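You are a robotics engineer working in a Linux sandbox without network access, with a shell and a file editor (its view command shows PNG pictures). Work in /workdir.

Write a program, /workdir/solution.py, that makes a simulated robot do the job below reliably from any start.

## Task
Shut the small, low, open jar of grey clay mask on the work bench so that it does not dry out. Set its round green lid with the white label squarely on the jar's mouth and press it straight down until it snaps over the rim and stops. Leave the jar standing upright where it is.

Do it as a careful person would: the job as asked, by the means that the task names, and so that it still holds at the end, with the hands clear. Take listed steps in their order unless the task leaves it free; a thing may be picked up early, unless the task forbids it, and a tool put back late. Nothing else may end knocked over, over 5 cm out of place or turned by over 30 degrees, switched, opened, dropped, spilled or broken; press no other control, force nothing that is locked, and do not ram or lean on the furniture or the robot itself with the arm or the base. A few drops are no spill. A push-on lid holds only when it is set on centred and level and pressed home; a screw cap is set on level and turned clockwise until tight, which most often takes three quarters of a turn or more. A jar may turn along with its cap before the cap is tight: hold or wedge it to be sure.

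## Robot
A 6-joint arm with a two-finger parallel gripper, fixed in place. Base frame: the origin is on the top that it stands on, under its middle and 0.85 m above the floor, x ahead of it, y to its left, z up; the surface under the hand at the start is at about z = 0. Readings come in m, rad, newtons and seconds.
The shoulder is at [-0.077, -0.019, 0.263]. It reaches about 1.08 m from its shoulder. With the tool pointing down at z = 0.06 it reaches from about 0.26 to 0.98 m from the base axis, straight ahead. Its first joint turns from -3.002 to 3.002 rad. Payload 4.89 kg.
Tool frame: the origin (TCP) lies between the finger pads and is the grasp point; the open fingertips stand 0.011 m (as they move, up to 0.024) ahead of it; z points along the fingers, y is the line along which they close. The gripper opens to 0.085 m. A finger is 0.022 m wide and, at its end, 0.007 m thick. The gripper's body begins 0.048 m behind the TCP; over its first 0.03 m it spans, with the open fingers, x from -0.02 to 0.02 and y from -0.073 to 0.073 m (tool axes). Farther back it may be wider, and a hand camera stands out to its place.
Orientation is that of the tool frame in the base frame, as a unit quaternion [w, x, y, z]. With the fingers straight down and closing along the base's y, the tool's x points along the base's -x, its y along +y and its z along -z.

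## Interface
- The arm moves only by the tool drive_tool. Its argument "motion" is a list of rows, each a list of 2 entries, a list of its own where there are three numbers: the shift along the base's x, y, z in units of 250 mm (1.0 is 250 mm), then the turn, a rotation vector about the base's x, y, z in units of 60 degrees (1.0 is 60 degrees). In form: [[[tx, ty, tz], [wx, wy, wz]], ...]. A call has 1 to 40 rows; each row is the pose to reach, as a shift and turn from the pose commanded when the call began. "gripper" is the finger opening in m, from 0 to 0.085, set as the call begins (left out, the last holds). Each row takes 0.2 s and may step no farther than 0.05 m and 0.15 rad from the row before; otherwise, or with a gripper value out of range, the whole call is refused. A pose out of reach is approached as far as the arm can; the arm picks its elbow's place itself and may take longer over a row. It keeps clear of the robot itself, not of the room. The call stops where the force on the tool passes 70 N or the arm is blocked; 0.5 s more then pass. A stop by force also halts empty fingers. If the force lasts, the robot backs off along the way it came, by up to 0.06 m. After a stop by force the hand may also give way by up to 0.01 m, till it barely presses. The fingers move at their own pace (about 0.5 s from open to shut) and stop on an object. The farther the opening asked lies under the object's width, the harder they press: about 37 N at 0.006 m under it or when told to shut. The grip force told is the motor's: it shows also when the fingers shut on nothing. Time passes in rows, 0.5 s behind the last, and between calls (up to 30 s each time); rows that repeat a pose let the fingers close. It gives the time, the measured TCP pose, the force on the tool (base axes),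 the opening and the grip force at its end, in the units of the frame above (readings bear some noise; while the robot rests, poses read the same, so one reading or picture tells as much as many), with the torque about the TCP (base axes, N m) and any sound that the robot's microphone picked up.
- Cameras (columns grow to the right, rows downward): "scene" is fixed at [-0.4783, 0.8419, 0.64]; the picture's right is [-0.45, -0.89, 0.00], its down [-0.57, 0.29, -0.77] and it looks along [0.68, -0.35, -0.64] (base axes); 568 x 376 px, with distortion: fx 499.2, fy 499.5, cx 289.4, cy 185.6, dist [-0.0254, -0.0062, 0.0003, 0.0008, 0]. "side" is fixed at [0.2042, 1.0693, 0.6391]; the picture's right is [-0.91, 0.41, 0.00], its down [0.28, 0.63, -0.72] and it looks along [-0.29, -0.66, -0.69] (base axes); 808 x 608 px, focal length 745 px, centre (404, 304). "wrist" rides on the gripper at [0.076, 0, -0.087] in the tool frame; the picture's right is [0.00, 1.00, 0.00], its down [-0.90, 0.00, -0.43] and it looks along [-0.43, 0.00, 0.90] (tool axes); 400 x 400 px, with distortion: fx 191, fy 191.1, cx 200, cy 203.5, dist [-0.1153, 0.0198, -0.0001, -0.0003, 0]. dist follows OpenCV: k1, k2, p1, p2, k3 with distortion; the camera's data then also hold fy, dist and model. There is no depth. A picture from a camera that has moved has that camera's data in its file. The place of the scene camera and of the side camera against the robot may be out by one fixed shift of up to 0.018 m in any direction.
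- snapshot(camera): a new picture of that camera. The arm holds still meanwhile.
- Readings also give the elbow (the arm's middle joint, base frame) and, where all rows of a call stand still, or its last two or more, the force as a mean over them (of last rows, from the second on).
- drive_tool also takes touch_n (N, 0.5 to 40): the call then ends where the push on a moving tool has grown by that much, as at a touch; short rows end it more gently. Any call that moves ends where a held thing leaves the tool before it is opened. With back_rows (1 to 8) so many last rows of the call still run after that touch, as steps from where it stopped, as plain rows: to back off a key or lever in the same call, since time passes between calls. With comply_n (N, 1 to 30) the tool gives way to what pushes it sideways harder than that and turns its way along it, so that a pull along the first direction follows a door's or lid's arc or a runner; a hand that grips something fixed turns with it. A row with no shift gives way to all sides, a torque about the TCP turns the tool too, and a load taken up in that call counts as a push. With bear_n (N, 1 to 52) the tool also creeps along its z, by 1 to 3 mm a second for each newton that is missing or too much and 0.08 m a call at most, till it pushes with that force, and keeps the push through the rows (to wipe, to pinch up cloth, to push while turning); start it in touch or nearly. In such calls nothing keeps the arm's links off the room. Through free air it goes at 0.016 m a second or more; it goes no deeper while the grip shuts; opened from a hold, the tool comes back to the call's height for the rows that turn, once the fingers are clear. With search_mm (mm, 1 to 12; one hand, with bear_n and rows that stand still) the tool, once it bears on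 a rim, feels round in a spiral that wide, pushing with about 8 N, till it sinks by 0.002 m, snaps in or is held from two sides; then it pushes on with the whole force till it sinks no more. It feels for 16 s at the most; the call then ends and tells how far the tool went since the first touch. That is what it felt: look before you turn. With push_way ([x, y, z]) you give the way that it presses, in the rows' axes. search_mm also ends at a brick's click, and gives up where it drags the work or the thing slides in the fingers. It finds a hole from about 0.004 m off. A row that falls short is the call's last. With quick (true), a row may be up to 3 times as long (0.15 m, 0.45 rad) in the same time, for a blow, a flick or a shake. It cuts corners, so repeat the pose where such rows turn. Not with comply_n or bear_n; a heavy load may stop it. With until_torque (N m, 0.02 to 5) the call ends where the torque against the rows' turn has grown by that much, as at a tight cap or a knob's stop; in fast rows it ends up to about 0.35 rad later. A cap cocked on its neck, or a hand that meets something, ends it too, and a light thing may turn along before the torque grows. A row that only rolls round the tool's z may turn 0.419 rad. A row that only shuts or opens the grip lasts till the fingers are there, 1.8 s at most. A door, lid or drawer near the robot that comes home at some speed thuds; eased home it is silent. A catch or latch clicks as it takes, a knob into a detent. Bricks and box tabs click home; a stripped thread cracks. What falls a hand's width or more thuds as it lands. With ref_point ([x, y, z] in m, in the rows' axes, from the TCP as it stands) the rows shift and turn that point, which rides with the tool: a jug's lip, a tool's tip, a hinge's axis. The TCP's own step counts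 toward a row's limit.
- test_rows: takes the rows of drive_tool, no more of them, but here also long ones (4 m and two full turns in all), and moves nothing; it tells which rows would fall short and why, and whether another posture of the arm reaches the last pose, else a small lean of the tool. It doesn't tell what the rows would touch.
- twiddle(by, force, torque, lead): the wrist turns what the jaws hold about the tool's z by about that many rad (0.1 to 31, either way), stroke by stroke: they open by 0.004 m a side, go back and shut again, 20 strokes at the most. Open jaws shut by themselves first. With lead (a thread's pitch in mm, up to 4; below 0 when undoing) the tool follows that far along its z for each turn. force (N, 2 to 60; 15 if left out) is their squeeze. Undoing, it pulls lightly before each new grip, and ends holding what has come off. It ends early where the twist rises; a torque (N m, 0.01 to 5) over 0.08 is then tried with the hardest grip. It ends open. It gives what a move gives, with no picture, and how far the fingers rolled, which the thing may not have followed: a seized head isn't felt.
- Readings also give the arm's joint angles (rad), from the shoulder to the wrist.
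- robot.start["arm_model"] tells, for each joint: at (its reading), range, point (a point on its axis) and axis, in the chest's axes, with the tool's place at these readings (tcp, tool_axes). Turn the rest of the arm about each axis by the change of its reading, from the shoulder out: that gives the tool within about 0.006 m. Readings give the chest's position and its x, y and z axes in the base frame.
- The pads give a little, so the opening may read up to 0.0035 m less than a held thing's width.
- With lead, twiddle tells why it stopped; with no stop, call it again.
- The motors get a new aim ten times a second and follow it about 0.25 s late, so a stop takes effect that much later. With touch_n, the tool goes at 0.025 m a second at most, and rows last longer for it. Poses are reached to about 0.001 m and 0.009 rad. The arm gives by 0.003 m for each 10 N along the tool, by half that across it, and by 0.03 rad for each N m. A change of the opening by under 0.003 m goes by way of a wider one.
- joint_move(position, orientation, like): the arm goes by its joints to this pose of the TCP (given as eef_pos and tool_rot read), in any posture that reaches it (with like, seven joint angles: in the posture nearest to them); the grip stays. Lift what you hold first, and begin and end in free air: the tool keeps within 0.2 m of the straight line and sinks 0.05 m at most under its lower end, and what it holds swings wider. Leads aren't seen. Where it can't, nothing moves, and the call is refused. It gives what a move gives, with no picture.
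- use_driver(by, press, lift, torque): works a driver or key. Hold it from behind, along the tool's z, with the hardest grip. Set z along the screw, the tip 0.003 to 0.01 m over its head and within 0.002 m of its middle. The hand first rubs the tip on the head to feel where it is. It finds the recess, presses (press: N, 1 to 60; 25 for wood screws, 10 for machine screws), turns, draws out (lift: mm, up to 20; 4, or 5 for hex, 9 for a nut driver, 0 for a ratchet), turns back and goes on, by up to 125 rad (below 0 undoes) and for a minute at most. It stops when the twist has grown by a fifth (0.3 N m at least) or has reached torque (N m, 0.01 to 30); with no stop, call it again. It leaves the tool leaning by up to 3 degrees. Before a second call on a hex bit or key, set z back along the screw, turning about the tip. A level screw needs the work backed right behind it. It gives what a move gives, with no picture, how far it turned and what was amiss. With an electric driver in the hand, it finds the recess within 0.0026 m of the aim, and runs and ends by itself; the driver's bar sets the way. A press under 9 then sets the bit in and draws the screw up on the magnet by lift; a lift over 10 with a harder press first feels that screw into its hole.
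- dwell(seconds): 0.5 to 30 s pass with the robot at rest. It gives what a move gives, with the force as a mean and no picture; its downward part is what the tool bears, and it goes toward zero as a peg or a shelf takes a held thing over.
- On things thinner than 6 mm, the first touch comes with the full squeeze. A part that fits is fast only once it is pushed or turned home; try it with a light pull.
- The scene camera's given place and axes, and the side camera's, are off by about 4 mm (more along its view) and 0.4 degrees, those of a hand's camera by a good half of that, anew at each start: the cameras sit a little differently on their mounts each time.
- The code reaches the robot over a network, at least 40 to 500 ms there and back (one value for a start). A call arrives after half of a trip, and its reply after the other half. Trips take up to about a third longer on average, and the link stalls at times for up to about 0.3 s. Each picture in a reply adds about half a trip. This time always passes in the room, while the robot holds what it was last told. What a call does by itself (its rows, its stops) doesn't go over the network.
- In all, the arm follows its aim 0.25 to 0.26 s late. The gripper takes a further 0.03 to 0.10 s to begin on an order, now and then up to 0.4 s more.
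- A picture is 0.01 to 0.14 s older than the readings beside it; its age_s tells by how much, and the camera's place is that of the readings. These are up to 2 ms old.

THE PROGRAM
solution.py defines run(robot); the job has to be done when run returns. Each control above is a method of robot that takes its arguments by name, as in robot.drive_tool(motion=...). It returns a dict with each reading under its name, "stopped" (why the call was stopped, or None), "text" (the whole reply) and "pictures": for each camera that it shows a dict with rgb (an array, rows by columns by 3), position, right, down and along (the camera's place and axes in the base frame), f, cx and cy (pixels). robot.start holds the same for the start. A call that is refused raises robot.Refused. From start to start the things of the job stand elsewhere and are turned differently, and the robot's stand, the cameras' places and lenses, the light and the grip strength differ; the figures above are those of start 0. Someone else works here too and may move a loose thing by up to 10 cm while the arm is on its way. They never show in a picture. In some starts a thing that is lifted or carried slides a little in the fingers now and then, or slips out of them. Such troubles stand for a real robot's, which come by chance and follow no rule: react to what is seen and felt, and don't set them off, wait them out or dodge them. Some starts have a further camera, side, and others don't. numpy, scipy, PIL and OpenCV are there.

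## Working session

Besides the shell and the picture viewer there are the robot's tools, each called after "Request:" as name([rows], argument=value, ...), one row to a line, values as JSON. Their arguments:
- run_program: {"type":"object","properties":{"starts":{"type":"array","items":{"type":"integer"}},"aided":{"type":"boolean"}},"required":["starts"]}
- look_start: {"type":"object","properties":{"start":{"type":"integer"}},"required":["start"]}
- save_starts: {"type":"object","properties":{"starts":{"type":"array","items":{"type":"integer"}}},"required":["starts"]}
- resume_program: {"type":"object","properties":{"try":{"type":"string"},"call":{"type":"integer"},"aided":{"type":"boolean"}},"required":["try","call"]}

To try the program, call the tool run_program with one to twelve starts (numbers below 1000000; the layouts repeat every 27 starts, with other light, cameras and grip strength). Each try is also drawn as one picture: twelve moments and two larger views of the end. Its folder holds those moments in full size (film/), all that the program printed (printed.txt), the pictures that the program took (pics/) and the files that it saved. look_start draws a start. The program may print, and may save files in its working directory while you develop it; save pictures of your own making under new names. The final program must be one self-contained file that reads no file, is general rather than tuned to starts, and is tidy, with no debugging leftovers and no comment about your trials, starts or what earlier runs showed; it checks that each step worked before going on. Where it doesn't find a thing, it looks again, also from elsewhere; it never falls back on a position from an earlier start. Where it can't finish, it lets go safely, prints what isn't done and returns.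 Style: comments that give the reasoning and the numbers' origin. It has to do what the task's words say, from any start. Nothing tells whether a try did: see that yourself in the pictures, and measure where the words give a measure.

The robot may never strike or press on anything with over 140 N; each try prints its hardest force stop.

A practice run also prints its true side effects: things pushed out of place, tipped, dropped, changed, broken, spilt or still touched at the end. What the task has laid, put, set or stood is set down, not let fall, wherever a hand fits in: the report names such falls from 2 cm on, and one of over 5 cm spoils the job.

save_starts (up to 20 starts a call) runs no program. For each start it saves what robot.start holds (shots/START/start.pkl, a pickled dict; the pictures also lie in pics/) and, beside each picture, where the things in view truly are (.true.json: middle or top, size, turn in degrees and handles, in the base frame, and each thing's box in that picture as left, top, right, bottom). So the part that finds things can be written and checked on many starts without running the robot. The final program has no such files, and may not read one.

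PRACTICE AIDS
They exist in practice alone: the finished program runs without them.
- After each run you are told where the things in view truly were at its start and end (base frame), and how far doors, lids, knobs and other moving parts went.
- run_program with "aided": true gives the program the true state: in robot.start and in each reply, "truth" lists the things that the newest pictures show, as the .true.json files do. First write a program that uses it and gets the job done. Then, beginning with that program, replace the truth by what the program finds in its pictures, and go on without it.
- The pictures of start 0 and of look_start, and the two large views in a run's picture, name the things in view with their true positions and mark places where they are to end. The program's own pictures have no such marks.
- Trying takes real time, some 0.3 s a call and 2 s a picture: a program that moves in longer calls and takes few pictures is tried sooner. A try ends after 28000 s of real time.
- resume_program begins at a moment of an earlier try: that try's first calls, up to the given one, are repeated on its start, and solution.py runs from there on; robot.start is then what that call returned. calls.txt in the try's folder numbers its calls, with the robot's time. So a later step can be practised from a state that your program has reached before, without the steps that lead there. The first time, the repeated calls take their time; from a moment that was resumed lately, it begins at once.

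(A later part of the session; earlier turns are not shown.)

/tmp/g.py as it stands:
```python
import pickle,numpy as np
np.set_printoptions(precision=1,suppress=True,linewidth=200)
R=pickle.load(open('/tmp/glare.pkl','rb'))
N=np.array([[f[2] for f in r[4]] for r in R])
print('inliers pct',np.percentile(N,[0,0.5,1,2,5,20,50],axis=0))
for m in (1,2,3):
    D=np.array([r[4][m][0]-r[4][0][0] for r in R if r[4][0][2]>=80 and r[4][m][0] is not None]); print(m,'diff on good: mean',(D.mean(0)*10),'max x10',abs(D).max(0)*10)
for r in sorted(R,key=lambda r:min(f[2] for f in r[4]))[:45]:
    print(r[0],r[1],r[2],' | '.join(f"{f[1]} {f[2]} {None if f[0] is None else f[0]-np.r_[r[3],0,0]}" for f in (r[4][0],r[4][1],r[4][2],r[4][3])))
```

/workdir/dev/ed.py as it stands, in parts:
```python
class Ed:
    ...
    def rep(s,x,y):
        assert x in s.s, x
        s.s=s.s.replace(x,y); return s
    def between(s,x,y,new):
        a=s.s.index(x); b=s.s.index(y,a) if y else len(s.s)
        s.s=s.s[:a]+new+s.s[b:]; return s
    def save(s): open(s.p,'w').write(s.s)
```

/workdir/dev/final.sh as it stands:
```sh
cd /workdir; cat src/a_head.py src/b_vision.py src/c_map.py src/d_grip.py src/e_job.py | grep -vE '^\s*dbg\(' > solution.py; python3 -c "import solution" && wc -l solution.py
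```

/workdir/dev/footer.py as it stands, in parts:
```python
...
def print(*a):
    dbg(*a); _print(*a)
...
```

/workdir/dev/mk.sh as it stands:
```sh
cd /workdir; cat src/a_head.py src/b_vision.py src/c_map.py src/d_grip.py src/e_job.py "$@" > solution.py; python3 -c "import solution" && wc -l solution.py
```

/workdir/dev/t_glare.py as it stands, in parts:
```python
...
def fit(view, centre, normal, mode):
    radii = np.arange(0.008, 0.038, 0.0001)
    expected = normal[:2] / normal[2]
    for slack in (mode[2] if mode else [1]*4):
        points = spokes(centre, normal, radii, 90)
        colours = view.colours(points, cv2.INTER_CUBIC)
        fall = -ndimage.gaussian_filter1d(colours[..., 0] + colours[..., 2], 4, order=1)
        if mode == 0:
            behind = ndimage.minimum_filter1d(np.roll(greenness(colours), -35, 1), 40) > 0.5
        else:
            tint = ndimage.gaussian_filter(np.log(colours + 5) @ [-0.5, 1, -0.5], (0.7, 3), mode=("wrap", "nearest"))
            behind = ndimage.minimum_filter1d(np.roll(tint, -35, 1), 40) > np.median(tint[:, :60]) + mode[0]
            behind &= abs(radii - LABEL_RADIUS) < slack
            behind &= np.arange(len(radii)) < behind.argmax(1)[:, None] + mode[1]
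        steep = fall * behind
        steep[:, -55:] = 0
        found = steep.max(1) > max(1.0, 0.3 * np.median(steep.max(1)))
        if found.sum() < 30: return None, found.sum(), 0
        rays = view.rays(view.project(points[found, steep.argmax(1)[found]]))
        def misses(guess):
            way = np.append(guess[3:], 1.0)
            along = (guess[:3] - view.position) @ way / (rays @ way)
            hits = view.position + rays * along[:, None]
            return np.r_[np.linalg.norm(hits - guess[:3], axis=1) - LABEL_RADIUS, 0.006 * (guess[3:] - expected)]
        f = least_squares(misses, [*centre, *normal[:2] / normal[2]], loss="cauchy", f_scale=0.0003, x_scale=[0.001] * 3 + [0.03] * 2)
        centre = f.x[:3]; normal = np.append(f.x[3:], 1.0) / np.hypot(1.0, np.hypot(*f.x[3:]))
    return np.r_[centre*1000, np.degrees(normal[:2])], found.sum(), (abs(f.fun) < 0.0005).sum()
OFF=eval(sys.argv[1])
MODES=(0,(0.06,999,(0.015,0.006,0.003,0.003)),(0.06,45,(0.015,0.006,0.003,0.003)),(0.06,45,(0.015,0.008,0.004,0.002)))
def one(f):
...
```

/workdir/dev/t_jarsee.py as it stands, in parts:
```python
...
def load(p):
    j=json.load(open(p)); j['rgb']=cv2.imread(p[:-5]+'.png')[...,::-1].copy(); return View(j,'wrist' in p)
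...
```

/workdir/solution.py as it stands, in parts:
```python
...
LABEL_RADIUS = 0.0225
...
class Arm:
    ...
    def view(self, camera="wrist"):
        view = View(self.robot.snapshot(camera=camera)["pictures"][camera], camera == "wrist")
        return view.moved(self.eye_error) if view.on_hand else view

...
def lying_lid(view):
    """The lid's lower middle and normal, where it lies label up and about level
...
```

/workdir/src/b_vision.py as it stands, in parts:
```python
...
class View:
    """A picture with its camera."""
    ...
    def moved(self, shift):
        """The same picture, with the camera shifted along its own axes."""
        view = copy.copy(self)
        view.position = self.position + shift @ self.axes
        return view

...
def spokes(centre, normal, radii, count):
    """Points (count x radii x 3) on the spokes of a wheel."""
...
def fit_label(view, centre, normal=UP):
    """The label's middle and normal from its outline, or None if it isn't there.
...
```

```bash
cd /workdir; python3 - <<'E'
s=open('dev/t_glare.py').read()
s=s.replace("f_scale=0.0003","f_scale=slack*mode[3] if mode and mode[3] else 0.0003")
s=s.replace("0.006 * (guess[3:] - expected)","(3*slack if mode and mode[4] else 0.006) * (guess[3:] - expected)")
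s=s.replace("MODES=(0,(0.06,999,(0.015,0.006,0.003,0.003)),(0.06,45,(0.015,0.006,0.003,0.003)),(0.06,45,(0.015,0.008,0.004,0.002)))","B=(0.016,0.008,0.004,0.002)\nMODES=(0,(0.06,45,B,0.15,0),(0.06,45,B,0,1),(0.06,45,B,0.15,1))")
open('dev/t_glare.py','w').write(s)
E
for off in "[0.002,-0.001,0]" "[-0.005,0.006,0.004]" "[0.007,0.003,-0.005]"; do OMP_NUM_THREADS=1 python3 dev/t_glare.py $off; python3 /tmp/g.py | grep -v -e "044_start8122" -e 021_start2008 | cut -c1-200 | head -26; done
```

```text
1085
inliers pct [[ 0.   0.   0.   0. ]
 [47.  51.4 49.4 51. ]
 [49.  53.  51.8 53.8]
 [52.7 62.7 70.7 62. ]
 [69.4 82.  82.  82. ]
 [90.  91.  91.  91. ]
 [92.  92.  92.  92. ]]
1 diff on good: mean [-0. -0.  0. -0. -0.] max x10 [ 2.5  2.1  3.9  8.4 13.6]
2 diff on good: mean [ 0. -0. -0. -0. -0.] max x10 [ 2.2  2.5  5.8  8.8 13.9]
3 diff on good: mean [-0. -0. -0. -0. -0.] max x10 [ 2.4  2.4  5.5  7.  14.3]
045_start8108 45 pick_up 56 39 [ 0.6 -0.8  1.5 -1.4 -0.8] | 90 60 [ 2.9 -3.3  7.5 -6.4 -2.3] | 70 72 [-0.1 -0.  -0.1 -0.2 -0.8] | 90 62 [ 2.6 -3.1  7.1 -6.4 -2.8]
044_start8108 206 see_lid 57 41 [ 0.2 -4.1  9.8 11.3 -4.5] | 90 57 [-0.2 -0.6  1.9  4.1 -8. ] | 75 76 [-0.1 -0.8  0.   0.1 -0.5] | 90 62 [-0.  -2.6  5.4  8.7 -1.8]
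044_start8108 179 see_lid 57 46 [-0.4 -0.6  0.4  0.1 -1.1] | 90 64 [-0.3 -2.9  6.2  8.4 -0.8] | 74 76 [-0.5 -0.5 -0.1  0.  -0.5] | 90 62 [-0.4 -1.9  4.6  8.2 -2.9]
045_start8108 147 go_to_jar 69 46 [ 4.8 -6.3 12.3 -6.5  1.5] | 82 83 [-0.2 -0.3  0.5  0.2 -0.7] | 81 83 [-0.2 -0.4  0.5  0.3 -0.6] | 81 83 [-0.2 -0.4  0.5  0.2 -0.6]
044_start8108 188 see_lid 57 47 [-0.2 -0.9  0.7  1.3 -1.5] | 90 65 [-0.  -3.4  6.4  8.3  0.5] | 74 76 [-0.2 -0.7 -0.2  0.1 -0.5] | 90 64 [-0.1 -2.8  5.4  8.5 -0.7]
044_start8108 197 see_lid 56 47 [-0.3 -1.   0.1  0.7 -0.8] | 90 62 [-0.2 -3.2  5.8  8.5 -0.8] | 74 76 [-0.3 -0.9 -0.3 -0.  -0.5] | 90 60 [-0.2 -3.1  5.6  8.6 -0.9]
034_start7003 254 see_lid 73 49 [ 1.8 -0.1  1.1 -1.4 -0.8] | 88 75 [ 0.8  0.6 -0.1 -0.6  0.2] | 88 78 [ 0.9  0.6  0.  -0.6  0.1] | 88 77 [ 0.8  0.6 -0.1 -0.6  0.2]
034_start7003 53 see_lid 55 52 [ 1.7 -0.5 -1.5  0.3 -0.5] | 55 52 [ 1.4 -0.6 -1.4 -3.2 -0.5] | 55 51 [ 1.8 -0.4 -1.9 -0.2 -0.8] | 55 51 [ 1.9 -0.4 -2.2 -0.2 -0.9]
041_start8103 82 see_lid 50 52 [-0.  -1.9 -1.5 -0.4  0.2] | 51 53 [-0.  -1.9 -1.7 -0.4  0.2] | 51 53 [-0.  -1.9 -1.5 -0.3  0.1] | 51 53 [-0.  -1.9 -1.5 -0.2  0.1]
022_start3003 45 pick_up 63 55 [-0.1  1.   0.4  0.   0.1] | 82 83 [-0.4  1.3 -0.2  0.4 -0. ] | 82 83 [-0.4  1.3 -0.1  0.4 -0. ] | 82 83 [-0.4  1.3 -0.2  0.3 -0.1]
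045_start8108 40 see_lid 67 56 [-0.1 -0.3  0.5 -0.7 -1.4] | 90 65 [-0.4  0.   1.9  2.2 -9.4] | 73 75 [-0.4 -0.1 -0.4  0.4 -0.3] | 90 60 [-0.2 -0.1  2.   0.3 -9.1]
022_start3003 48 go_to_jar 71 57 [-0.2  0.9  0.1 -0.1  0.6] | 82 83 [-0.4  1.2 -0.4 -0.   0.3] | 81 83 [-0.4  1.2 -0.5  0.1  0.3] | 82 83 [-0.4  1.2 -0.4  0.   0.3]
020_start2001 48 see_lid 70 58 [-0.3  0.1 -0.5  0.4 -0. ] | 90 61 [ 2.4 -2.5  6.1 -5.1 -3.3] | 77 79 [-0.3  0.2 -0.6  0.5  0.1] | 90 59 [ 2.5 -2.6  6.2 -5.2 -3.1]
041_start8107 112 set_on 73 58 [-0.5  0.5  1.3  0.4 -1.1] | 86 61 [-3.9  1.2  7.9  1.  -7.4] | 74 76 [ 0.2  0.4  0.1 -0.3 -0.3] | 85 58 [-4.4  1.3  8.6  1.8 -7. ]
022_start3003 51 set_on 70 59 [-0.6  0.9 -0.3  0.1 -0.2] | 83 85 [-0.7  1.  -0.6  0.2 -0.2] | 83 84 [-0.7  1.  -0.6  0.2 -0.2] | 83 84 [-0.7  1.1 -0.6  0.2 -0.2]
022_start3007 41 see_lid 90 59 [-0.5 -1.   3.7  6.6 -1. ] | 81 83 [-0.4  0.4 -0.  -0.1 -0.1] | 81 83 [-0.4  0.4 -0.  -0.1 -0.1] | 81 83 [-0.4  0.3  0.  -0.  -0.1]
1085
inliers pct [[ 0.   0.   0.   0. ]
 [41.9  0.  49.4 51. ]
 [48.  52.  51.  53. ]
 [52.  61.7 70.7 61. ]
 [67.2 82.  82.  82. ]
 [90.  91.  91.  91. ]
 [92.  92.  92.  92. ]]
1 diff on good: mean [ 0.  -0.   0.   0.2 -0.2] max x10 [ 10.8  19.    9.5 165.7 290. ]
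2 diff on good: mean [ 0. -0. -0.  0.  0.] max x10 [ 2.3  3.2  3.5  8.1 12.3]
3 diff on good: mean [-0.  0. -0.  0.  0.] max x10 [ 2.2  2.   3.7  8.  12.5]
034_start7003 53 see_lid 55 52 [ 1.6 -0.5 -1.3 -0.6 -0.2] | 0 0 None | 55 52 [ 1.5 -0.5 -1.2 -0.8 -0.5] | 55 51 [ 1.9 -0.4 -1.9  0.  -0.8]
044_start8108 197 see_lid 50 34 [  3.3  -8.3  21.4  27.1 -23.1] | 90 62 [-0.2 -3.2  5.8  8.5 -0.7] | 74 76 [-0.3 -0.9 -0.3 -0.1 -0.5] | 90 63 [-0.2 -3.2  5.9  8.5 -0.7]
044_start8108 179 see_lid 53 36 [ 0.1 -3.9 10.7 12.1 -8.4] | 90 63 [-0.4 -2.6  5.6  8.4 -1.5] | 74 76 [-0.5 -0.5 -0.1  0.  -0.5] | 90 61 [-0.5 -1.6  4.   8.  -3.6]
044_start8108 188 see_lid 56 39 [ 0.2 -3.8  9.3 11.2 -5. ] | 90 65 [-0.1 -3.1  6.   8.4  0. ] | 74 76 [-0.2 -0.7 -0.2  0.1 -0.6] | 90 64 [-0.1 -2.7  5.4  8.5 -0.8]
044_start8108 206 see_lid 57 39 [ 0.1 -3.2  7.9  9.7 -5.1] | 90 60 [-0.1 -0.7  2.2  0.9 -9.2] | 76 76 [-0.1 -0.8 -0.   0.1 -0.5] | 90 59 [-0.2 -0.7  2.1  1.6 -8.9]
045_start8108 45 pick_up 57 39 [ 0.7 -0.9  1.7 -1.5 -0.8] | 90 60 [ 2.6 -3.   7.  -6.2 -3.2] | 70 72 [-0.1  0.  -0.2 -0.1 -0.8] | 90 61 [ 2.8 -3.3  7.4 -6.4 -2.5]
041_start8107 112 set_on 67 46 [-4.2  1.3  8.6  0.8 -7.5] | 85 58 [-4.6  1.4  8.8  2.3 -6.9] | 74 76 [ 0.2  0.4  0.1 -0.3 -0.3] | 85 57 [-4.   1.2  8.1  1.3 -7.3]
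045_start8108 147 go_to_jar 69 46 [ 4.8 -6.3 12.4 -6.6  1.7] | 82 83 [-0.2 -0.3  0.5  0.2 -0.7] | 81 83 [-0.2 -0.4  0.5  0.3 -0.6] | 82 83 [-0.2 -0.3  0.5  0.2 -0.6]
034_start7003 254 see_lid 73 48 [ 1.8 -0.1  1.  -1.4 -0.9] | 88 75 [ 0.9  0.6  0.  -0.7  0.2] | 88 76 [ 0.9  0.6  0.  -0.7  0.3] | 88 75 [ 0.9  0.6  0.1 -0.7  0.3]
041_start8103 82 see_lid 50 52 [-0.  -1.9 -1.6 -0.4  0.2] | 51 53 [-0.  -1.9 -1.6 -0.5  0.2] | 51 53 [-0.  -1.9 -1.5 -0.3  0.1] | 51 53 [-0.  -1.9 -1.5 -0.2  0.1]
022_start3003 45 pick_up 63 55 [-0.3  1.1  0.2  0.2  0.1] | 82 83 [-0.4  1.3 -0.2  0.3 -0.1] | 82 83 [-0.4  1.3 -0.1  0.3 -0. ] | 82 83 [-0.4  1.3 -0.2  0.4 -0. ]
045_start8108 40 see_lid 67 56 [-0.2 -0.3  0.5 -0.6 -1.3] | 90 60 [-0.2 -0.1  2.1  0.6 -9.1] | 73 75 [-0.4 -0.1 -0.3  0.4 -0.3] | 90 59 [-0.2 -0.1  2.1  0.  -8.9]
022_start3003 48 go_to_jar 71 57 [-0.1  0.9  0.2 -0.3  0.5] | 82 83 [-0.4  1.2 -0.4 -0.   0.3] | 81 83 [-0.4  1.2 -0.4  0.1  0.3] | 85 83 [-0.4  1.2 -0.4 -0.1  0.2]
038_start8107 85 see_lid 84 57 [-6.1  2.6  7.4  3.8  1.2] | 90 92 [0.  0.8 0.9 0.1 0. ] | 90 92 [0.1 0.8 0.9 0.1 0. ] | 90 92 [0.1 0.8 0.9 0.1 0. ]
020_start2001 48 see_lid 70 58 [-0.2  0.  -0.2  0.3  0. ] | 90 61 [ 2.4 -2.5  6.1 -5.2 -3.4] | 77 79 [-0.3  0.2 -0.5  0.5  0.1] | 90 61 [ 2.5 -2.6  6.1 -5.1 -3.1]
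022_start3003 51 set_on 70 59 [-0.6  0.9 -0.3 -0.  -0.2] | 83 85 [-0.7  1.  -0.6  0.2 -0.1] | 83 85 [-0.7  1.  -0.5  0.2 -0.1] | 83 85 [-0.7  1.  -0.6  0.1 -0.2]
1085
inliers pct [[ 0.   0.   0.   0. ]
 [47.  49.4 51.  49.4]
 [48.  53.  52.  53. ]
 [52.  62.4 69.7 61. ]
 [67.  82.  82.  82. ]
 [90.  91.  91.  91. ]
 [92.  92.  92.  92. ]]
1 diff on good: mean [-0. -0.  0. -0.  0.] max x10 [ 1.9  2.2  4.1  6.8 13.1]
2 diff on good: mean [ 0. -0. -0.  0.  0.] max x10 [ 1.8  2.9  7.1  7.9 13.8]
3 diff on good: mean [ 0. -0. -0. -0.  0.] max x10 [ 2.3  2.1  5.6  6.9 19.1]
031_start6033 46 pick_up 90 92 [ 1.2  0.3  0.3 -0.3 -0. ] | 90 92 [ 1.2  0.3  0.3 -0.4 -0. ] | 90 92 [ 1.1  0.3  0.3 -0.3 -0. ] | 0 0 None
045_start8108 45 pick_up 57 39 [ 0.8 -1.   1.9 -1.6 -0.7] | 90 61 [ 2.8 -3.3  7.4 -6.4 -2.4] | 90 60 [ 2.5 -3.   6.9 -6.3 -3.1] | 90 61 [ 2.7 -3.1  7.2 -6.3 -2.8]
034_start7003 53 see_lid 55 52 [ 2.  -0.4 -2.5 -0.1 -0.9] | 55 43 [ 2.3 -0.1 -3.7 -0.3  0.2] | 55 54 [ 1.7 -0.5 -2.  -1.3 -0.8] | 55 52 [ 1.9 -0.4 -2.2 -0.3 -0.9]
044_start8108 206 see_lid 54 43 [-0.1 -1.   1.1  1.  -2.1] | 90 57 [-0.2 -0.6  1.9  3.2 -8.2] | 76 76 [-0.1 -0.8  0.   0.1 -0.5] | 90 56 [-0.2 -0.8  2.3  5.1 -6.8]
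044_start8108 179 see_lid 57 46 [-0.4 -0.6  0.3  0.1 -0.9] | 90 61 [-0.4 -2.8  6.   8.5 -1. ] | 74 76 [-0.5 -0.5 -0.1 -0.  -0.6] | 90 61 [-0.4 -1.9  4.6  8.3 -2.9]
045_start8108 147 go_to_jar 69 46 [ 4.8 -6.3 12.4 -6.6  1.6] | 82 83 [-0.2 -0.3  0.5  0.2 -0.7] | 81 83 [-0.2 -0.4  0.5  0.3 -0.6] | 82 83 [-0.2 -0.4  0.5  0.2 -0.6]
044_start8108 188 see_lid 57 47 [-0.2 -0.9  0.6  1.2 -1.5] | 90 65 [-0.1 -3.2  6.1  8.4  0.1] | 74 76 [-0.2 -0.7 -0.2  0.1 -0.5] | 90 63 [-0.1 -2.4  4.8  8.2 -1.7]
044_start8108 197 see_lid 56 47 [-0.3 -1.   0.1  0.7 -0.7] | 90 64 [-0.2 -3.3  5.9  8.6 -0.5] | 74 76 [-0.3 -0.9 -0.3 -0.1 -0.5] | 90 62 [-0.2 -3.2  5.8  8.5 -0.7]
034_start7003 254 see_lid 73 48 [ 1.7 -0.   0.9 -1.2 -0.9] | 88 75 [ 0.9  0.6  0.  -0.6  0.2] | 88 77 [ 0.9  0.6  0.  -0.6  0.1] | 88 76 [ 0.8  0.6 -0.  -0.6  0.3]
033_start7003 45 pick_up 86 51 [ 5.3 -4.9  9.9 -5.9  1.7] | 83 83 [ 0.2  0.2 -0.6  0.3 -0.4] | 83 83 [ 0.3  0.2 -0.6  0.2 -0.4] | 83 83 [ 0.2  0.2 -0.6  0.3 -0.5]
041_start8103 82 see_lid 50 52 [-0.  -1.9 -1.5 -0.4  0.2] | 52 53 [ 0.  -1.7 -1.8 -0.6  0.6] | 51 53 [-0.  -1.9 -1.5 -0.2  0.1] | 51 53 [-0.  -1.9 -1.6 -0.3  0.2]
031_start7003 45 pick_up 86 54 [ 3.4 -3.   7.  -5.9 -1.8] | 83 83 [ 0.3  0.2 -0.6  0.4 -0.4] | 82 83 [ 0.3  0.2 -0.6  0.4 -0.4] | 82 83 [ 0.2  0.2 -0.6  0.4 -0.5]
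022_start3003 45 pick_up 63 55 [-0.2  1.   0.4  0.   0.1] | 82 83 [-0.4  1.3 -0.2  0.3 -0.1] | 82 83 [-0.4  1.3 -0.1  0.4 -0. ] | 82 83 [-0.4  1.3 -0.2  0.4 -0.1]
045_start8108 40 see_lid 66 56 [-0.2 -0.3  0.5 -0.5 -1.3] | 90 64 [-0.4  0.   2.   2.5 -9.3] | 73 75 [-0.4 -0.1 -0.3  0.3 -0.3] | 90 65 [-0.4  0.   2.   2.4 -9.3]
022_start3003 48 go_to_jar 71 57 [-0.   0.8  0.3 -0.4  0.6] | 83 83 [-0.4  1.2 -0.4 -0.   0.3] | 81 83 [-0.4  1.2 -0.5  0.1  0.3] | 85 83 [-0.4  1.2 -0.4 -0.   0.3]
032_start7003 45 pick_up 86 57 [ 5.2 -5.2  9.4 -6.2  1.9] | 80 81 [ 0.2 -0.2 -1.   0.1 -0.5] | 80 81 [ 0.3 -0.2 -1.   0.1 -0.5] | 80 81 [ 0.2 -0.2 -1.1  0.1 -0.6]
```

```bash
cd /workdir; python3 - <<'E'
import sys; sys.path.insert(0,'dev')
from ed import Ed
e=Ed('b_vision')
if 'for band in' not in e.s:
    e.between('''    The guess must lie within the label. The distance''','''        steep[:, -55:] = 0''','''    The guess must lie within the label. The distance follows from the label's
    known size and the tilt from its ellipse. Seen square on, the ellipse says
    little, so the guessed tilt weighs in like one outline point that is 0.0001
    off for each degree; and more while the band that is searched is still wide,
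    lest the fit lean over on to the glints of the lid's raised edge.
    """
    radii = np.arange(0.008, 0.038, 0.0001)
    expected = normal[:2] / normal[2]
    for band in (0.016, 0.008, 0.004, 0.002):
        points = spokes(centre, normal, radii, 90)
        colours = view.colours(points, cv2.INTER_CUBIC)
        # The edge is the innermost steep fall of R + B that has 4 mm of green behind it;
        # the print on the label is too thin for that. Under a lamp's glare that green
        # has only 6 % more G than the label.
        tint = ndimage.gaussian_filter(np.log(colours + 5) @ [-0.5, 1, -0.5], (0.7, 3))
        behind = ndimage.minimum_filter1d(np.roll(tint, -35, 1), 40) - np.median(tint[:, :60])
        likely = (behind > 0.06) & (abs(radii - LABEL_RADIUS) < band)
        likely &= radii < radii[likely.argmax(1), None] + 0.0045
        steep = -ndimage.gaussian_filter1d(colours[..., 0] + colours[..., 2], 4, order=1) * likely
''')
    e.rep("0.006 * (guess[3:] - expected)]","3 * band * (guess[3:] - expected)]")
    e.save()
E
grep -n "def fit_label" -A42 src/b_vision.py; awk 'length>100' src/*.py | grep -v dbg; sh dev/mk.sh dev/footer.py
cat > dev/t_label.py <<'E'
import sys,pickle,glob,numpy as np,importlib.util
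sys.path.insert(0,'/workdir'); sys.path.insert(0,'/workdir/dev')
import solution as S, final_v2 as O
from multiprocessing import Pool
def lying(M,v):
    try: return np.r_[M.lying_lid(v)]
    except M.Trouble: return None
def one(f):
    out=[]
    for i,r in enumerate(pickle.load(open(f,'rb'))):
        if r.get('call')!='snapshot' or 'wrist' not in r['pictures'] or 'truth' not in r or 'state' not in r: continue
        who=r['stack'][-2]
        if who not in ('see_lid','pick_up','go_to_jar','set_on','push_on'): continue
        t=[t for t in r['truth'] if t['name']=='lid' and t['centre'][2]<.3]
        if not t: continue
        v=S.View(r['pictures']['wrist'],True).moved(r['state'][0]); c=np.array(t[0]['centre'])-[0,0,.005]
        if who in ('see_lid','pick_up'): res=[lying(M,v) for M in (O,S)]
        else:
            res=[M.fit_label(v,c+[.001,.001,.009]) for M in (O,S)]; res=[None if x is None else np.r_[x[0]-.009*x[1],x[1]] for x in res]
        out.append((f[5:-8],i,who,t[0]['tilt'],[None if x is None else np.r_[(x[:3]-c)*1000,np.degrees(np.arccos(x[5]))] for x in res]))
    return out
if __name__=='__main__':
    np.set_printoptions(precision=1,suppress=True,linewidth=200)
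    R=sum(Pool(2).map(one,[f for f in sorted(glob.glob('runs/*/log.pkl')) if int(f[5:8])>=20]),[])
    print(len(R),'refused old/new',[sum(r[4][k] is None for r in R) for k in (0,1)])
    for r in R:
        a,b=r[4]
        if (a is None)!=(b is None) or (a is not None and (abs(a-b)[:3].max()>0.8 or abs(a-b)[3]>1.5)): print(*r[:4],a,b)
E
OMP_NUM_THREADS=1 python3 dev/t_label.py
```

```text
172:def fit_label(view, centre, normal=UP):
173-    """The label's middle and normal from its outline, or None if it isn't there.
174-
175-    The guess must lie within the label. The distance follows from the label's
176-    known size and the tilt from its ellipse. Seen square on, the ellipse says
177-    little, so the guessed tilt weighs in like one outline point that is 0.0001
178-    off for each degree; and more while the band that is searched is still wide,
179-    lest the fit lean over on to the glints of the lid's raised edge.
180-    """
181-    radii = np.arange(0.008, 0.038, 0.0001)
182-    expected = normal[:2] / normal[2]
183-    for band in (0.016, 0.008, 0.004, 0.002):
184-        points = spokes(centre, normal, radii, 90)
185-        colours = view.colours(points, cv2.INTER_CUBIC)
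186-        # The edge is the innermost steep fall of R + B that has 4 mm of green behind it;
187-        # the print on the label is too thin for that. Under a lamp's glare that green
188-        # has only 6 % more G than the label.
189-        tint = ndimage.gaussian_filter(np.log(colours + 5) @ [-0.5, 1, -0.5], (0.7, 3))
190-        behind = ndimage.minimum_filter1d(np.roll(tint, -35, 1), 40) - np.median(tint[:, :60])
191-        likely = (behind > 0.06) & (abs(radii - LABEL_RADIUS) < band)
192-        likely &= radii < radii[likely.argmax(1), None] + 0.0045
193-        steep = -ndimage.gaussian_filter1d(colours[..., 0] + colours[..., 2], 4, order=1) * likely
194-        steep[:, -55:] = 0
195-        found = steep.max(1) > max(1.0, 0.3 * np.median(steep.max(1)))
196-        if found.sum() < 55:
197-            return None
198-        rays = view.rays(view.project(points[found, steep.argmax(1)[found]]))
199-
200-        def misses(guess):
201-            way = np.append(guess[3:], 1.0)
202-            along = (guess[:3] - view.position) @ way / (rays @ way)
203-            hits = view.position + rays * along[:, None]
204-            return np.r_[np.linalg.norm(hits - guess[:3], axis=1) - LABEL_RADIUS,
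205-                         3 * band * (guess[3:] - expected)]
206-
207-        fit = least_squares(misses, [*centre, *normal[:2] / normal[2]], loss="cauchy",
208-                            f_scale=0.0003, x_scale=[0.001] * 3 + [0.03] * 2)
209-        centre = fit.x[:3]
210-        normal = np.append(fit.x[3:], 1.0) / np.hypot(1.0, np.hypot(*fit.x[3:]))
211-    return (centre, normal) if (abs(fit.fun) < 0.0005).sum() >= 50 else None
212-
213-
214-def touching_planes(view, guess):
1517 solution.py
1266 refused old/new [149, 143]
021_start2008 40 see_lid 0 [-0.2  2.4 -3.8  1.6] None
021_start2008 49 see_lid 0 [-0.3  2.3 -3.3  0.9] [-0.7  1.7 -1.9  0.4]
021_start2008 55 see_lid 0 [-0.1  2.6 -4.4  1.4] [-0.3  2.2 -3.1  1.2]
034_start7003 53 see_lid 0 None [ 2.  -0.2 -2.3  1.2]
034_start7003 254 see_lid 0 [1.8 0.2 0.8 1.4] [1.  0.6 0.  0.6]
038_start8107 93 see_lid 0 [-7.3  2.3  7.2  4.9] [-1.   0.5 -0.   0.4]
038_start8107 96 see_lid 0 [-6.8  2.   6.5  4.7] [-1.   0.5 -0.   0.4]
040_start8112 77 set_on 2 [ 0.2 -0.6 -0.2  2. ] [ 0.2 -0.8 -0.1  3.6]
041_start8107 112 set_on 0 [-0.5  0.6  1.2  1. ] [0.3 0.4 0.1 0.4]
044_start8108 179 see_lid 0 None [-0.5 -0.4 -0.1  0.6]
044_start8108 188 see_lid 0 None [-0.2 -0.6 -0.2  0.5]
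044_start8108 197 see_lid 0 None [-0.3 -0.8 -0.3  0.4]
044_start8108 206 see_lid 0 None [-0.2 -0.7 -0.   0.5]
045_start8108 45 pick_up 0 None [-0.   0.1 -0.1  0.8]
045_start8108 147 go_to_jar 0 None [-0.3 -0.3  0.5  0.7]
045_start8108 171 see_lid 0 [-0.6 -0.9  0.8  1.1] [-0.7  1.4 -1.   0.5]
```

```bash
cd /workdir && sh dev/final.sh && wc -l solution.py && awk 'length>100' solution.py | head && grep -n "dbg" solution.py | head; python -m pyflakes solution.py 2>/dev/null; cp solution.py dev/final_v3.py; rm -rf dev/src_v3; cp -r src dev/src_v3; cat dev/summ.sh
```

```text
1461 solution.py
1461 solution.py
for d in "$@"; do echo "== $d: $(grep -E 'disc|odd|DROP|tilt|touch|lever|push|top|#|Trouble|elsewhere|Not done|Error' $d/dbg.txt | sed -E 's/ +/ /g; s/tilt ([-0-9.]+) .*/tilt \1/; s/(top [0-9.]+) \[.*\]/\1/; s/stopped in row [0-9]+: //; s/; the commanded.*//' | cut -c1-90 | tr '\n' '|')"; done
```

```bash
cd /workdir && sed -n 1,420p solution.py
```

```text
"""Shut the jar of clay mask with its green push-on lid.

1. Find the lid, and fly the hand camera over the bench. Stereo between those
   pictures gives a map of all that the arm must not touch.
2. Choose the hand's turn and lean so that hand and wrist are clear of that map
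   both at the lid and at the jar, and plan the ways between.
3. Grip the lid by its edge. Measure the held lid and the jar's rim in one
   picture, so that the camera's mounting error drops out.
4. Lower the lid by touch, push it until it snaps, let go, press it home with
   the shut fingertips, check the result and draw back.

A step that has not worked raises Trouble. The lid is then laid down, looked for
afresh and, if it has fallen on its edge or its back, turned label up again. The
next attempt shuns the pose at which the last one failed.

Lengths are in m, angles in rad, forces in N. A pose is the vector
(x, y, z, lean about x, lean about y, yaw) of the TCP in the base frame.
"""
import contextlib
import copy

import cv2
import numpy as np
from scipy import ndimage
from scipy.optimize import least_squares
from scipy.sparse import coo_matrix
from scipy.sparse.csgraph import dijkstra
from scipy.spatial import cKDTree
from scipy.spatial.transform import Rotation

UP = np.array([0.0, 0.0, 1.0])

# The two things, as measured. The bench top is z = 0.
LID_RADIUS = 0.036
LID_HEIGHT = 0.010
LABEL_RADIUS = 0.0225
LABEL_HEIGHT = 0.009        # over the lid's lower edge
JAR_RADIUS = 0.032
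JAR_HEIGHT = 0.049
CLAY_HEIGHT = 0.042
CLAY_TINT = np.array([-0.038, -0.102])  # log(R/G), log(B/G), less the bench's
SHUT_HEIGHT = 0.0435        # the lid's lower edge when it is home; 0.0012 more while it is loose
LABEL_TOP = SHUT_HEIGHT + LABEL_HEIGHT


class Trouble(Exception):
    """A step has not worked; the text says what was seen or felt."""


class Unmapped(Trouble):
    """A trouble that calls for a new survey of the bench."""


class Slipped(Trouble):
    """A trouble that comes by chance, and so says nothing against the hand's pose."""


# ---------------------------------------------------------------- pictures

class View:
    """A picture with its camera."""

    def __init__(self, picture, on_hand):
        self.rgb = picture["rgb"].astype(np.float32)
        self.on_hand = on_hand
        self.position = np.array(picture["position"], float)
        # The axes come rounded, so make them square again.
        u, _, vt = np.linalg.svd([picture[k] for k in ("right", "down", "along")])
        self.axes = u @ vt
        self.matrix = np.array([[picture["f"], 0, picture["cx"]],
                                [0, picture.get("fy", picture["f"]), picture["cy"]],
                                [0, 0, 1.0]])
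        self.dist = np.array(picture.get("dist", np.zeros(5)), float)

    def moved(self, shift):
        """The same picture, with the camera shifted along its own axes."""
        view = copy.copy(self)
        view.position = self.position + shift @ self.axes
        return view

    def project(self, points):
        """Pixels of points; those behind or far beside the camera land outside."""
        local = (points - self.position) @ self.axes.T
        x, y = np.moveaxis(local[..., :2] / np.maximum(local[..., 2:], 1e-3), -1, 0)
        r2 = x * x + y * y
        k1, k2, p1, p2, k3 = self.dist
        gain = 1 + r2 * (k1 + r2 * (k2 + r2 * k3))
        bent = np.stack([x * gain + 2 * p1 * x * y + p2 * (r2 + 2 * x * x),
                         y * gain + 2 * p2 * x * y + p1 * (r2 + 2 * y * y)], -1)
        pixels = bent * self.matrix.diagonal()[:2] + self.matrix[:2, 2]
        return np.where((r2 < 3.0)[..., None], pixels, -99.0)

    def colours(self, points, smooth=cv2.INTER_LINEAR):
        """Colours seen at a 2-d array of points; black outside the picture."""
        pixels = self.project(points).astype(np.float32)
        return np.maximum(cv2.remap(self.rgb, pixels, None, smooth), 0)

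    def rays(self, pixels):
        """The directions, in base axes, in which pixels look."""
        flat = cv2.undistortPointsIter(
            pixels.reshape(-1, 1, 2).astype(float), self.matrix, self.dist, None, None,
            (cv2.TERM_CRITERIA_COUNT, 30, 0))[:, 0]
        return np.c_[flat, np.ones(len(flat))] @ self.axes


# The outline of an open finger's pad as the hand camera sees it, in tool axes,
# and the way out of the pad from each of the four edges.
PAD_OUTLINE = np.array([(0.011, 0.0491, -0.0025), (0.011, 0.0491, 0.0083), (0.011, 0.0426, 0.0083),
                        (-0.011, 0.0426, 0.0083), (-0.011, 0.0426, -0.0225)])
PAD_OUTWARD = np.array([(0, 1, 0), (0.6, 0, 0.8), (0, -1, 0), (0, -1, 0)])


def mount_error(views, place, axes):
    """How far the hand camera sits from its given place, in its own axes.

    The dark fingers stand still in all views, so they are what stays dark among
    each pixel's brightest values. The tool's place and axes are those of the last view.
    """
    view = copy.copy(views[-1])
    view.rgb = np.log(np.sort([other.rgb for other in views], 0)[-3] + 20)
    edges = np.linspace(PAD_OUTLINE[:-1], PAD_OUTLINE[1:], 12)[2:-2]

    def brightness(shift, outward):
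        pad = (edges + outward * PAD_OUTWARD).reshape(-1, 3)
        both = place + np.array([pad, pad * [1, -1, 1]]) @ axes.T
        return view.moved(shift).colours(both, cv2.INTER_CUBIC).mean()

    error = np.zeros(3)
    for width in (0.003, 0.0015, 0.0008, 0.0004):
        shifts = error + np.mgrid[-4:5, -4:5, -4:5].reshape(3, -1).T * width * 0.7
        error = max(shifts, key=lambda shift: brightness(shift, width) - brightness(shift, -width))
    return error


def greenness(colours):
    """0 for grey, teal or yellow; 1 for the lid, even where glare leaves its G
    only a fifth over its R and B."""
    red, green, blue = np.moveaxis(np.log(colours + 5), -1, 0)
    return np.clip((green - np.maximum(red, blue) - 0.4 * abs(red - blue) - 0.07) / 0.1, 0, 1)


CELL = 0.004    # of the plan views; about two pixels at the cameras' range


def plan_view(view, height, centre, reach):
    """The picture laid on a level plane, and the place of each of its cells."""
    steps = np.arange(-reach, reach, CELL)
    x, y = np.meshgrid(centre[0] + steps, centre[1] + steps)
    places = np.stack([x, y, np.full_like(x, height)], -1)
    return view.colours(places), places[..., :2]


def ring_mean(image, inner, outer, sector=0, sectors=1):
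    """For each cell of a plan view, the mean over a ring (or a sector) round it."""
    half = int(outer / CELL) + 1
    y, x = np.mgrid[-half:half + 1, -half:half + 1] * CELL
    part = np.floor((np.arctan2(y, x) / (2 * np.pi) % 1) * sectors)
    kernel = (np.hypot(x, y) >= inner) & (np.hypot(x, y) <= outer) & (part == sector)
    return cv2.filter2D(image, -1, (kernel / kernel.sum()).astype(np.float32))


def lid_scores(colours):
    """Near 1 where a green ring of the lid's size has no green in or round it."""
    green = greenness(colours)
    stray = np.maximum(ring_mean(green, 0.042, 0.054), ring_mean(green, 0, 0.016))
    return ring_mean(green, 0.025, 0.035) - stray


def green_scores(colours):
    """Over 0.5 where a green patch, at least as large as the lid edge on, lies alone."""
    green = greenness(colours)
    within, around = ring_mean(green, 0, LID_RADIUS), ring_mean(green, 0.06, 0.075)
    return np.sqrt(np.maximum(1.5 * within - 6 * around, 0))


def jar_scores(colours):
    """Near 1 where an even disc has the clay's tint against all sides round it.

    Differences of log colour ratios depend neither on shade nor on colour cast.
    """
    log = np.log(colours + 5)
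    tint = log[..., [0, 2]] - log[..., [1]]

    def alike(difference):
        return np.exp(-0.5 * ((difference / np.float32([0.02, 0.035])) ** 2).sum(-1))

    middle = ring_mean(tint, 0, 0.016)
    outside = np.mean([alike(middle - ring_mean(tint, 0.037, 0.049, k, 8) - CLAY_TINT)
                       for k in range(8)], 0)
    inside = np.mean([alike(middle - ring_mean(tint, 0.012, 0.024, k, 8))
                      for k in range(8)], 0)
    return outside * inside ** 2


def find(scores_of, height, views, centre=(0.0, 0.0), reach=1.05, ruled_out=()):
    """The (x, y) at that height on which the views agree best, or None."""
    sightings = []
    for view in views:
        colours, places = plan_view(view, height, centre, reach)
        scores = scores_of(colours)
        scores[np.linalg.norm(places - centre, axis=-1) > reach] = 0
        for place in ruled_out:
            scores[np.linalg.norm(places - place, axis=-1) < 0.06] = 0
        best = np.unravel_index(scores.argmax(), scores.shape)
        if scores[best] > 0.45:     # about half of the thing shows
            near = np.linalg.norm(places - places[best], axis=-1) < 0.02
            weights = np.maximum(scores[near] - 0.7 * scores[best], 0)
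            # A fixed camera's place may be out by 0.02, the hand's by 0.003.
            sightings.append((*np.average(places[near], 0, weights), scores[best],
                              1.0 if view.on_hand else 0.03))
    if not sightings:
        return None
    sightings = np.array(sightings)
    places, scores, trust = sightings[:, :2], sightings[:, 2], sightings[:, 3]
    agree = np.linalg.norm(places[:, None] - places, axis=-1) < 0.035
    group = agree[(agree @ scores ** 2).argmax()]
    return np.average(places[group], 0, (scores * trust)[group])


def spokes(centre, normal, radii, count):
    """Points (count x radii x 3) on the spokes of a wheel."""
    first = np.cross(normal, [0.0, 1.0, 0.0] if abs(normal[1]) < 0.9 else UP)
    first /= np.linalg.norm(first)
    angles = np.linspace(0, 2 * np.pi, count, endpoint=False)[:, None]
    ways = np.cos(angles) * first + np.sin(angles) * np.cross(normal, first)
    return centre + ways[:, None] * radii[:, None]


def fit_label(view, centre, normal=UP):
    """The label's middle and normal from its outline, or None if it isn't there.

    The guess must lie within the label. The distance follows from the label's
    known size and the tilt from its ellipse. Seen square on, the ellipse says
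    little, so the guessed tilt weighs in like one outline point that is 0.0001
    off for each degree; and more while the band that is searched is still wide,
    lest the fit lean over on to the glints of the lid's raised edge.
    """
    radii = np.arange(0.008, 0.038, 0.0001)
    expected = normal[:2] / normal[2]
    for band in (0.016, 0.008, 0.004, 0.002):
        points = spokes(centre, normal, radii, 90)
        colours = view.colours(points, cv2.INTER_CUBIC)
        # The edge is the innermost steep fall of R + B that has 4 mm of green behind it;
        # the print on the label is too thin for that. Under a lamp's glare that green
        # has only 6 % more G than the label.
        tint = ndimage.gaussian_filter(np.log(colours + 5) @ [-0.5, 1, -0.5], (0.7, 3))
        behind = ndimage.minimum_filter1d(np.roll(tint, -35, 1), 40) - np.median(tint[:, :60])
        likely = (behind > 0.06) & (abs(radii - LABEL_RADIUS) < band)
        likely &= radii < radii[likely.argmax(1), None] + 0.0045
        steep = -ndimage.gaussian_filter1d(colours[..., 0] + colours[..., 2], 4, order=1) * likely
        steep[:, -55:] = 0
        found = steep.max(1) > max(1.0, 0.3 * np.median(steep.max(1)))
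        if found.sum() < 55:
            return None
        rays = view.rays(view.project(points[found, steep.argmax(1)[found]]))

        def misses(guess):
            way = np.append(guess[3:], 1.0)
            along = (guess[:3] - view.position) @ way / (rays @ way)
            hits = view.position + rays * along[:, None]
            return np.r_[np.linalg.norm(hits - guess[:3], axis=1) - LABEL_RADIUS,
                         3 * band * (guess[3:] - expected)]

        fit = least_squares(misses, [*centre, *normal[:2] / normal[2]], loss="cauchy",
                            f_scale=0.0003, x_scale=[0.001] * 3 + [0.03] * 2)
        centre = fit.x[:3]
        normal = np.append(fit.x[3:], 1.0) / np.hypot(1.0, np.hypot(*fit.x[3:]))
    return (centre, normal) if (abs(fit.fun) < 0.0005).sum() >= 50 else None


def touching_planes(view, guess):
    """Outward normals of planes through the camera that touch the green patch at the guess."""
    green = greenness(cv2.resize(view.rgb, None, fx=2, fy=2)) > 0.5
    patches = ndimage.label(ndimage.binary_opening(green))[0]
    y, x = np.nonzero(patches)
    if len(x) == 0:
        return np.zeros((0, 3))
    rays = view.rays(np.c_[x, y] / 2 - 0.25)
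    rays /= np.linalg.norm(rays, axis=1, keepdims=True)
    near = np.linalg.norm(np.cross(guess - view.position, rays), axis=1) < 0.05
    # Glare may cut the patch in pieces, so all large ones count.
    sizes = np.bincount(patches[y, x], near)
    rays = rays[sizes[patches[y, x]] > max(0.2 * sizes.max(), 100)]
    if len(rays) == 0:
        return rays
    middle = rays.mean(0) / np.linalg.norm(rays.mean(0))
    ways = spokes(np.zeros(3), middle, np.ones(1), 24)[:, 0]
    planes = ways - ((rays @ ways.T) / (rays @ middle)[:, None]).max(0)[:, None] * middle
    return planes / np.linalg.norm(planes, axis=1, keepdims=True)


def fit_disc(views, guess):
    """The middle and the label's normal of a lid that lies any way, from its outline
    in views from different places; None if the green patch has not the lid's shape."""
    planes = [touching_planes(view, guess) for view in views]
    if sum(len(some) > 0 for some in planes) < 2:
        return None
    offsets = np.concatenate([some @ view.position for some, view in zip(planes, views)])
    planes = np.concatenate(planes)

    def misses(lid):
        length = np.linalg.norm(lid[3:])
        cosine = np.minimum(abs(planes @ lid[3:]) / length, 1)
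        extent = LID_RADIUS * np.sqrt(1 - cosine ** 2) + LID_HEIGHT / 2 * cosine
        return np.append(planes @ lid[:3] + extent - offsets, 0.01 * (length - 1))

    # An outline fits a lean to either side, so start from leans all round.
    fit = min((least_squares(misses, [*guess, *normal], loss="soft_l1", f_scale=0.0005,
                             x_scale=[0.001] * 3 + [0.03] * 3)
               for normal in spokes(0.7 * UP, UP, np.array([0.3, 1.0]), 6).reshape(-1, 3)),
              key=lambda fit: fit.cost)
    middle, normal = fit.x[:3], fit.x[3:] / np.linalg.norm(fit.x[3:])
    if np.percentile(abs(fit.fun), 75) > 0.002:
        return None
    # The face that is seen most squarely tells the side: the inside is all green.
    view = max(views, key=lambda view: abs((view.position - middle) @ normal))
    normal *= np.sign((view.position - middle) @ normal)
    inside = greenness(view.colours(spokes(middle, normal, np.array([0.004, 0.008]), 12))).mean()
    return middle, normal if inside < 0.6 else -normal


def fit_rim(view, guess, reach):
    """The (x, y) of the jar's rim, which shows as a thin bright ring, or None if
    there is none within reach of the guess."""
    radii = JAR_RADIUS + np.arange(-0.004, 0.004, 0.0002)

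    def ridges(centres, count):
        points = spokes(np.zeros(3), UP, radii, count) + np.c_[
            centres, np.full(len(centres), JAR_HEIGHT)][:, None, None]
        colours = view.colours(points.reshape(len(centres), -1, 3), cv2.INTER_CUBIC)
        bright = np.log(colours.mean(-1) + 10).reshape(points.shape[:-1])
        ridge = -ndimage.gaussian_filter1d(bright, 3, order=2, mode="nearest")
        return points[..., 14:-14, :2], ridge[..., 14:-14]

    # Capping the ridge's strength makes a whole faint ring beat a short glint.
    steps = np.arange(-reach, reach + 0.0005, 0.001)
    centres = guess + np.stack(np.meshgrid(steps, steps), -1)
    scores = [np.minimum(ridges(line, 36)[1].max(-1), 0.004).sum(1) for line in centres]
    centre = centres.reshape(-1, 2)[np.argmax(scores)]
    for _ in range(2):
        points, ridge = (values[0] for values in ridges(centre[None], 120))
        found = ridge.max(1) > 0.002
        if found.sum() < 60:
            return None
        tops = points[found, ridge.argmax(1)[found]]
        fit = least_squares(lambda c: np.linalg.norm(tops - c[:2], axis=1) - c[2],
                            [*centre, JAR_RADIUS], loss="cauchy", f_scale=0.0002)
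        centre = fit.x[:2]
    return centre if (abs(fit.fun) < 0.0004).sum() >= 70 else None


# ---------------------------------------------------------------- the map

CLEAR_ROWS = 226    # of the hand camera's picture; the open fingers begin below
MARGIN = (30, 25)   # pixels by which that part grows when it is straightened
NEARNESS = np.linspace(1 / 1.1, 1 / 0.17, 110)  # 1/depth, in steps of about a pixel
MISMATCH = 0.12     # cap on the difference of log brightness, for hidden points


def straightened(view):
    """The picture's fine detail without distortion (NaN outside), and its matrix."""
    matrix = view.matrix.copy()
    matrix[:2, 2] += MARGIN
    width = view.rgb.shape[1]
    x, y = cv2.initUndistortRectifyMap(view.matrix, view.dist, None, matrix,
                                       (width + 2 * MARGIN[0], CLEAR_ROWS + MARGIN[1]),
                                       cv2.CV_32FC1)
    log = np.log(np.maximum(cv2.remap(view.rgb, x, y, cv2.INTER_CUBIC), 0) + 20)
    # Shade and sheen move with the hand, so most of the broad tones are taken out.
    detail = cv2.GaussianBlur(log, (0, 0), 0.6) - 0.7 * cv2.GaussianBlur(log, (0, 0), 4)
    detail[(x < 2) | (x > width - 3) | (y < 4) | (y > CLEAR_ROWS)] = np.nan
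    return detail, matrix


def sweep(view, detail, matrix, others):
    """1/depth of the pixels on edges that match the other pictures at one depth only."""
    costs = []
    for nearness in NEARNESS:
        total, count = 0.25 * MISMATCH, np.float32(0.5)
        for other, other_detail in others:
            shift = np.outer(other.axes @ (view.position - other.position), UP) * nearness
            warp = matrix @ (other.axes @ view.axes.T + shift) @ np.linalg.inv(matrix)
            seen = cv2.warpPerspective(other_detail, warp, detail.shape[1::-1],
                                       flags=cv2.INTER_LINEAR | cv2.WARP_INVERSE_MAP,
                                       borderValue=(np.nan,) * 3)
            miss = cv2.transform(cv2.absdiff(seen, detail), np.full((1, 3), 1 / 3))
            miss = cv2.GaussianBlur(miss, (5, 5), 1.5)
            total = total + np.where(np.isfinite(miss), np.minimum(miss, MISMATCH), 0)
            count = count + np.isfinite(miss)
        costs.append(np.where(count > 2, total / count, MISMATCH))
    costs = np.array(costs)
    best = costs.argmin(0).clip(1, len(costs) - 2)
    before, least, after = (np.take_along_axis(costs, best[None] + k, 0)[0] for k in (-1, 0, 1))
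    rival = np.where(abs(np.arange(len(costs))[:, None, None] - best) > 4, costs, MISMATCH).min(0)
    between = 0.5 * (before - after) / np.maximum(before + after - 2 * least, 1e-6)
    slope = np.hypot(*(cv2.Sobel(detail, cv2.CV_32F, *d) for d in ((1, 0), (0, 1)))).max(2) / 8
    sure = (least < 0.85 * rival) & (slope > 0.015) & (abs(between) <= 0.5)
    return np.where(sure, NEARNESS[best] + between * (NEARNESS[1] - NEARNESS[0]), np.nan)


def stereo(views):
    """Points on edges and print, each borne out by the depths of two more views."""
    details, matrices = zip(*map(straightened, views))
    matrix = matrices[0]
    depths = []
    for view, detail in zip(views, details):
        order = np.argsort([np.linalg.norm(v.position - view.position) for v in views])
        depths.append(sweep(view, detail, matrix, [(views[k], details[k]) for k in order[1:5]]))
    cloud = []
    for view, nearness in zip(views, depths):
        y, x = np.nonzero(np.isfinite(nearness))
        local = np.c_[x, y, np.ones(len(x))] @ np.linalg.inv(matrix).T / nearness[y, x, None]
        points = view.position + local @ view.axes
        votes = 0
        for other, its_nearness in zip(views, depths):
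            seen = (points - other.position) @ other.axes.T @ matrix.T
            there = ndimage.map_coordinates(its_nearness, (seen[:, 1::-1] / seen[:, 2:]).T,
                                            order=0, cval=np.nan)
            votes = votes + (abs(there - 1 / seen[:, 2]) < 0.06)
        cloud.append(points[votes >= 3])
```

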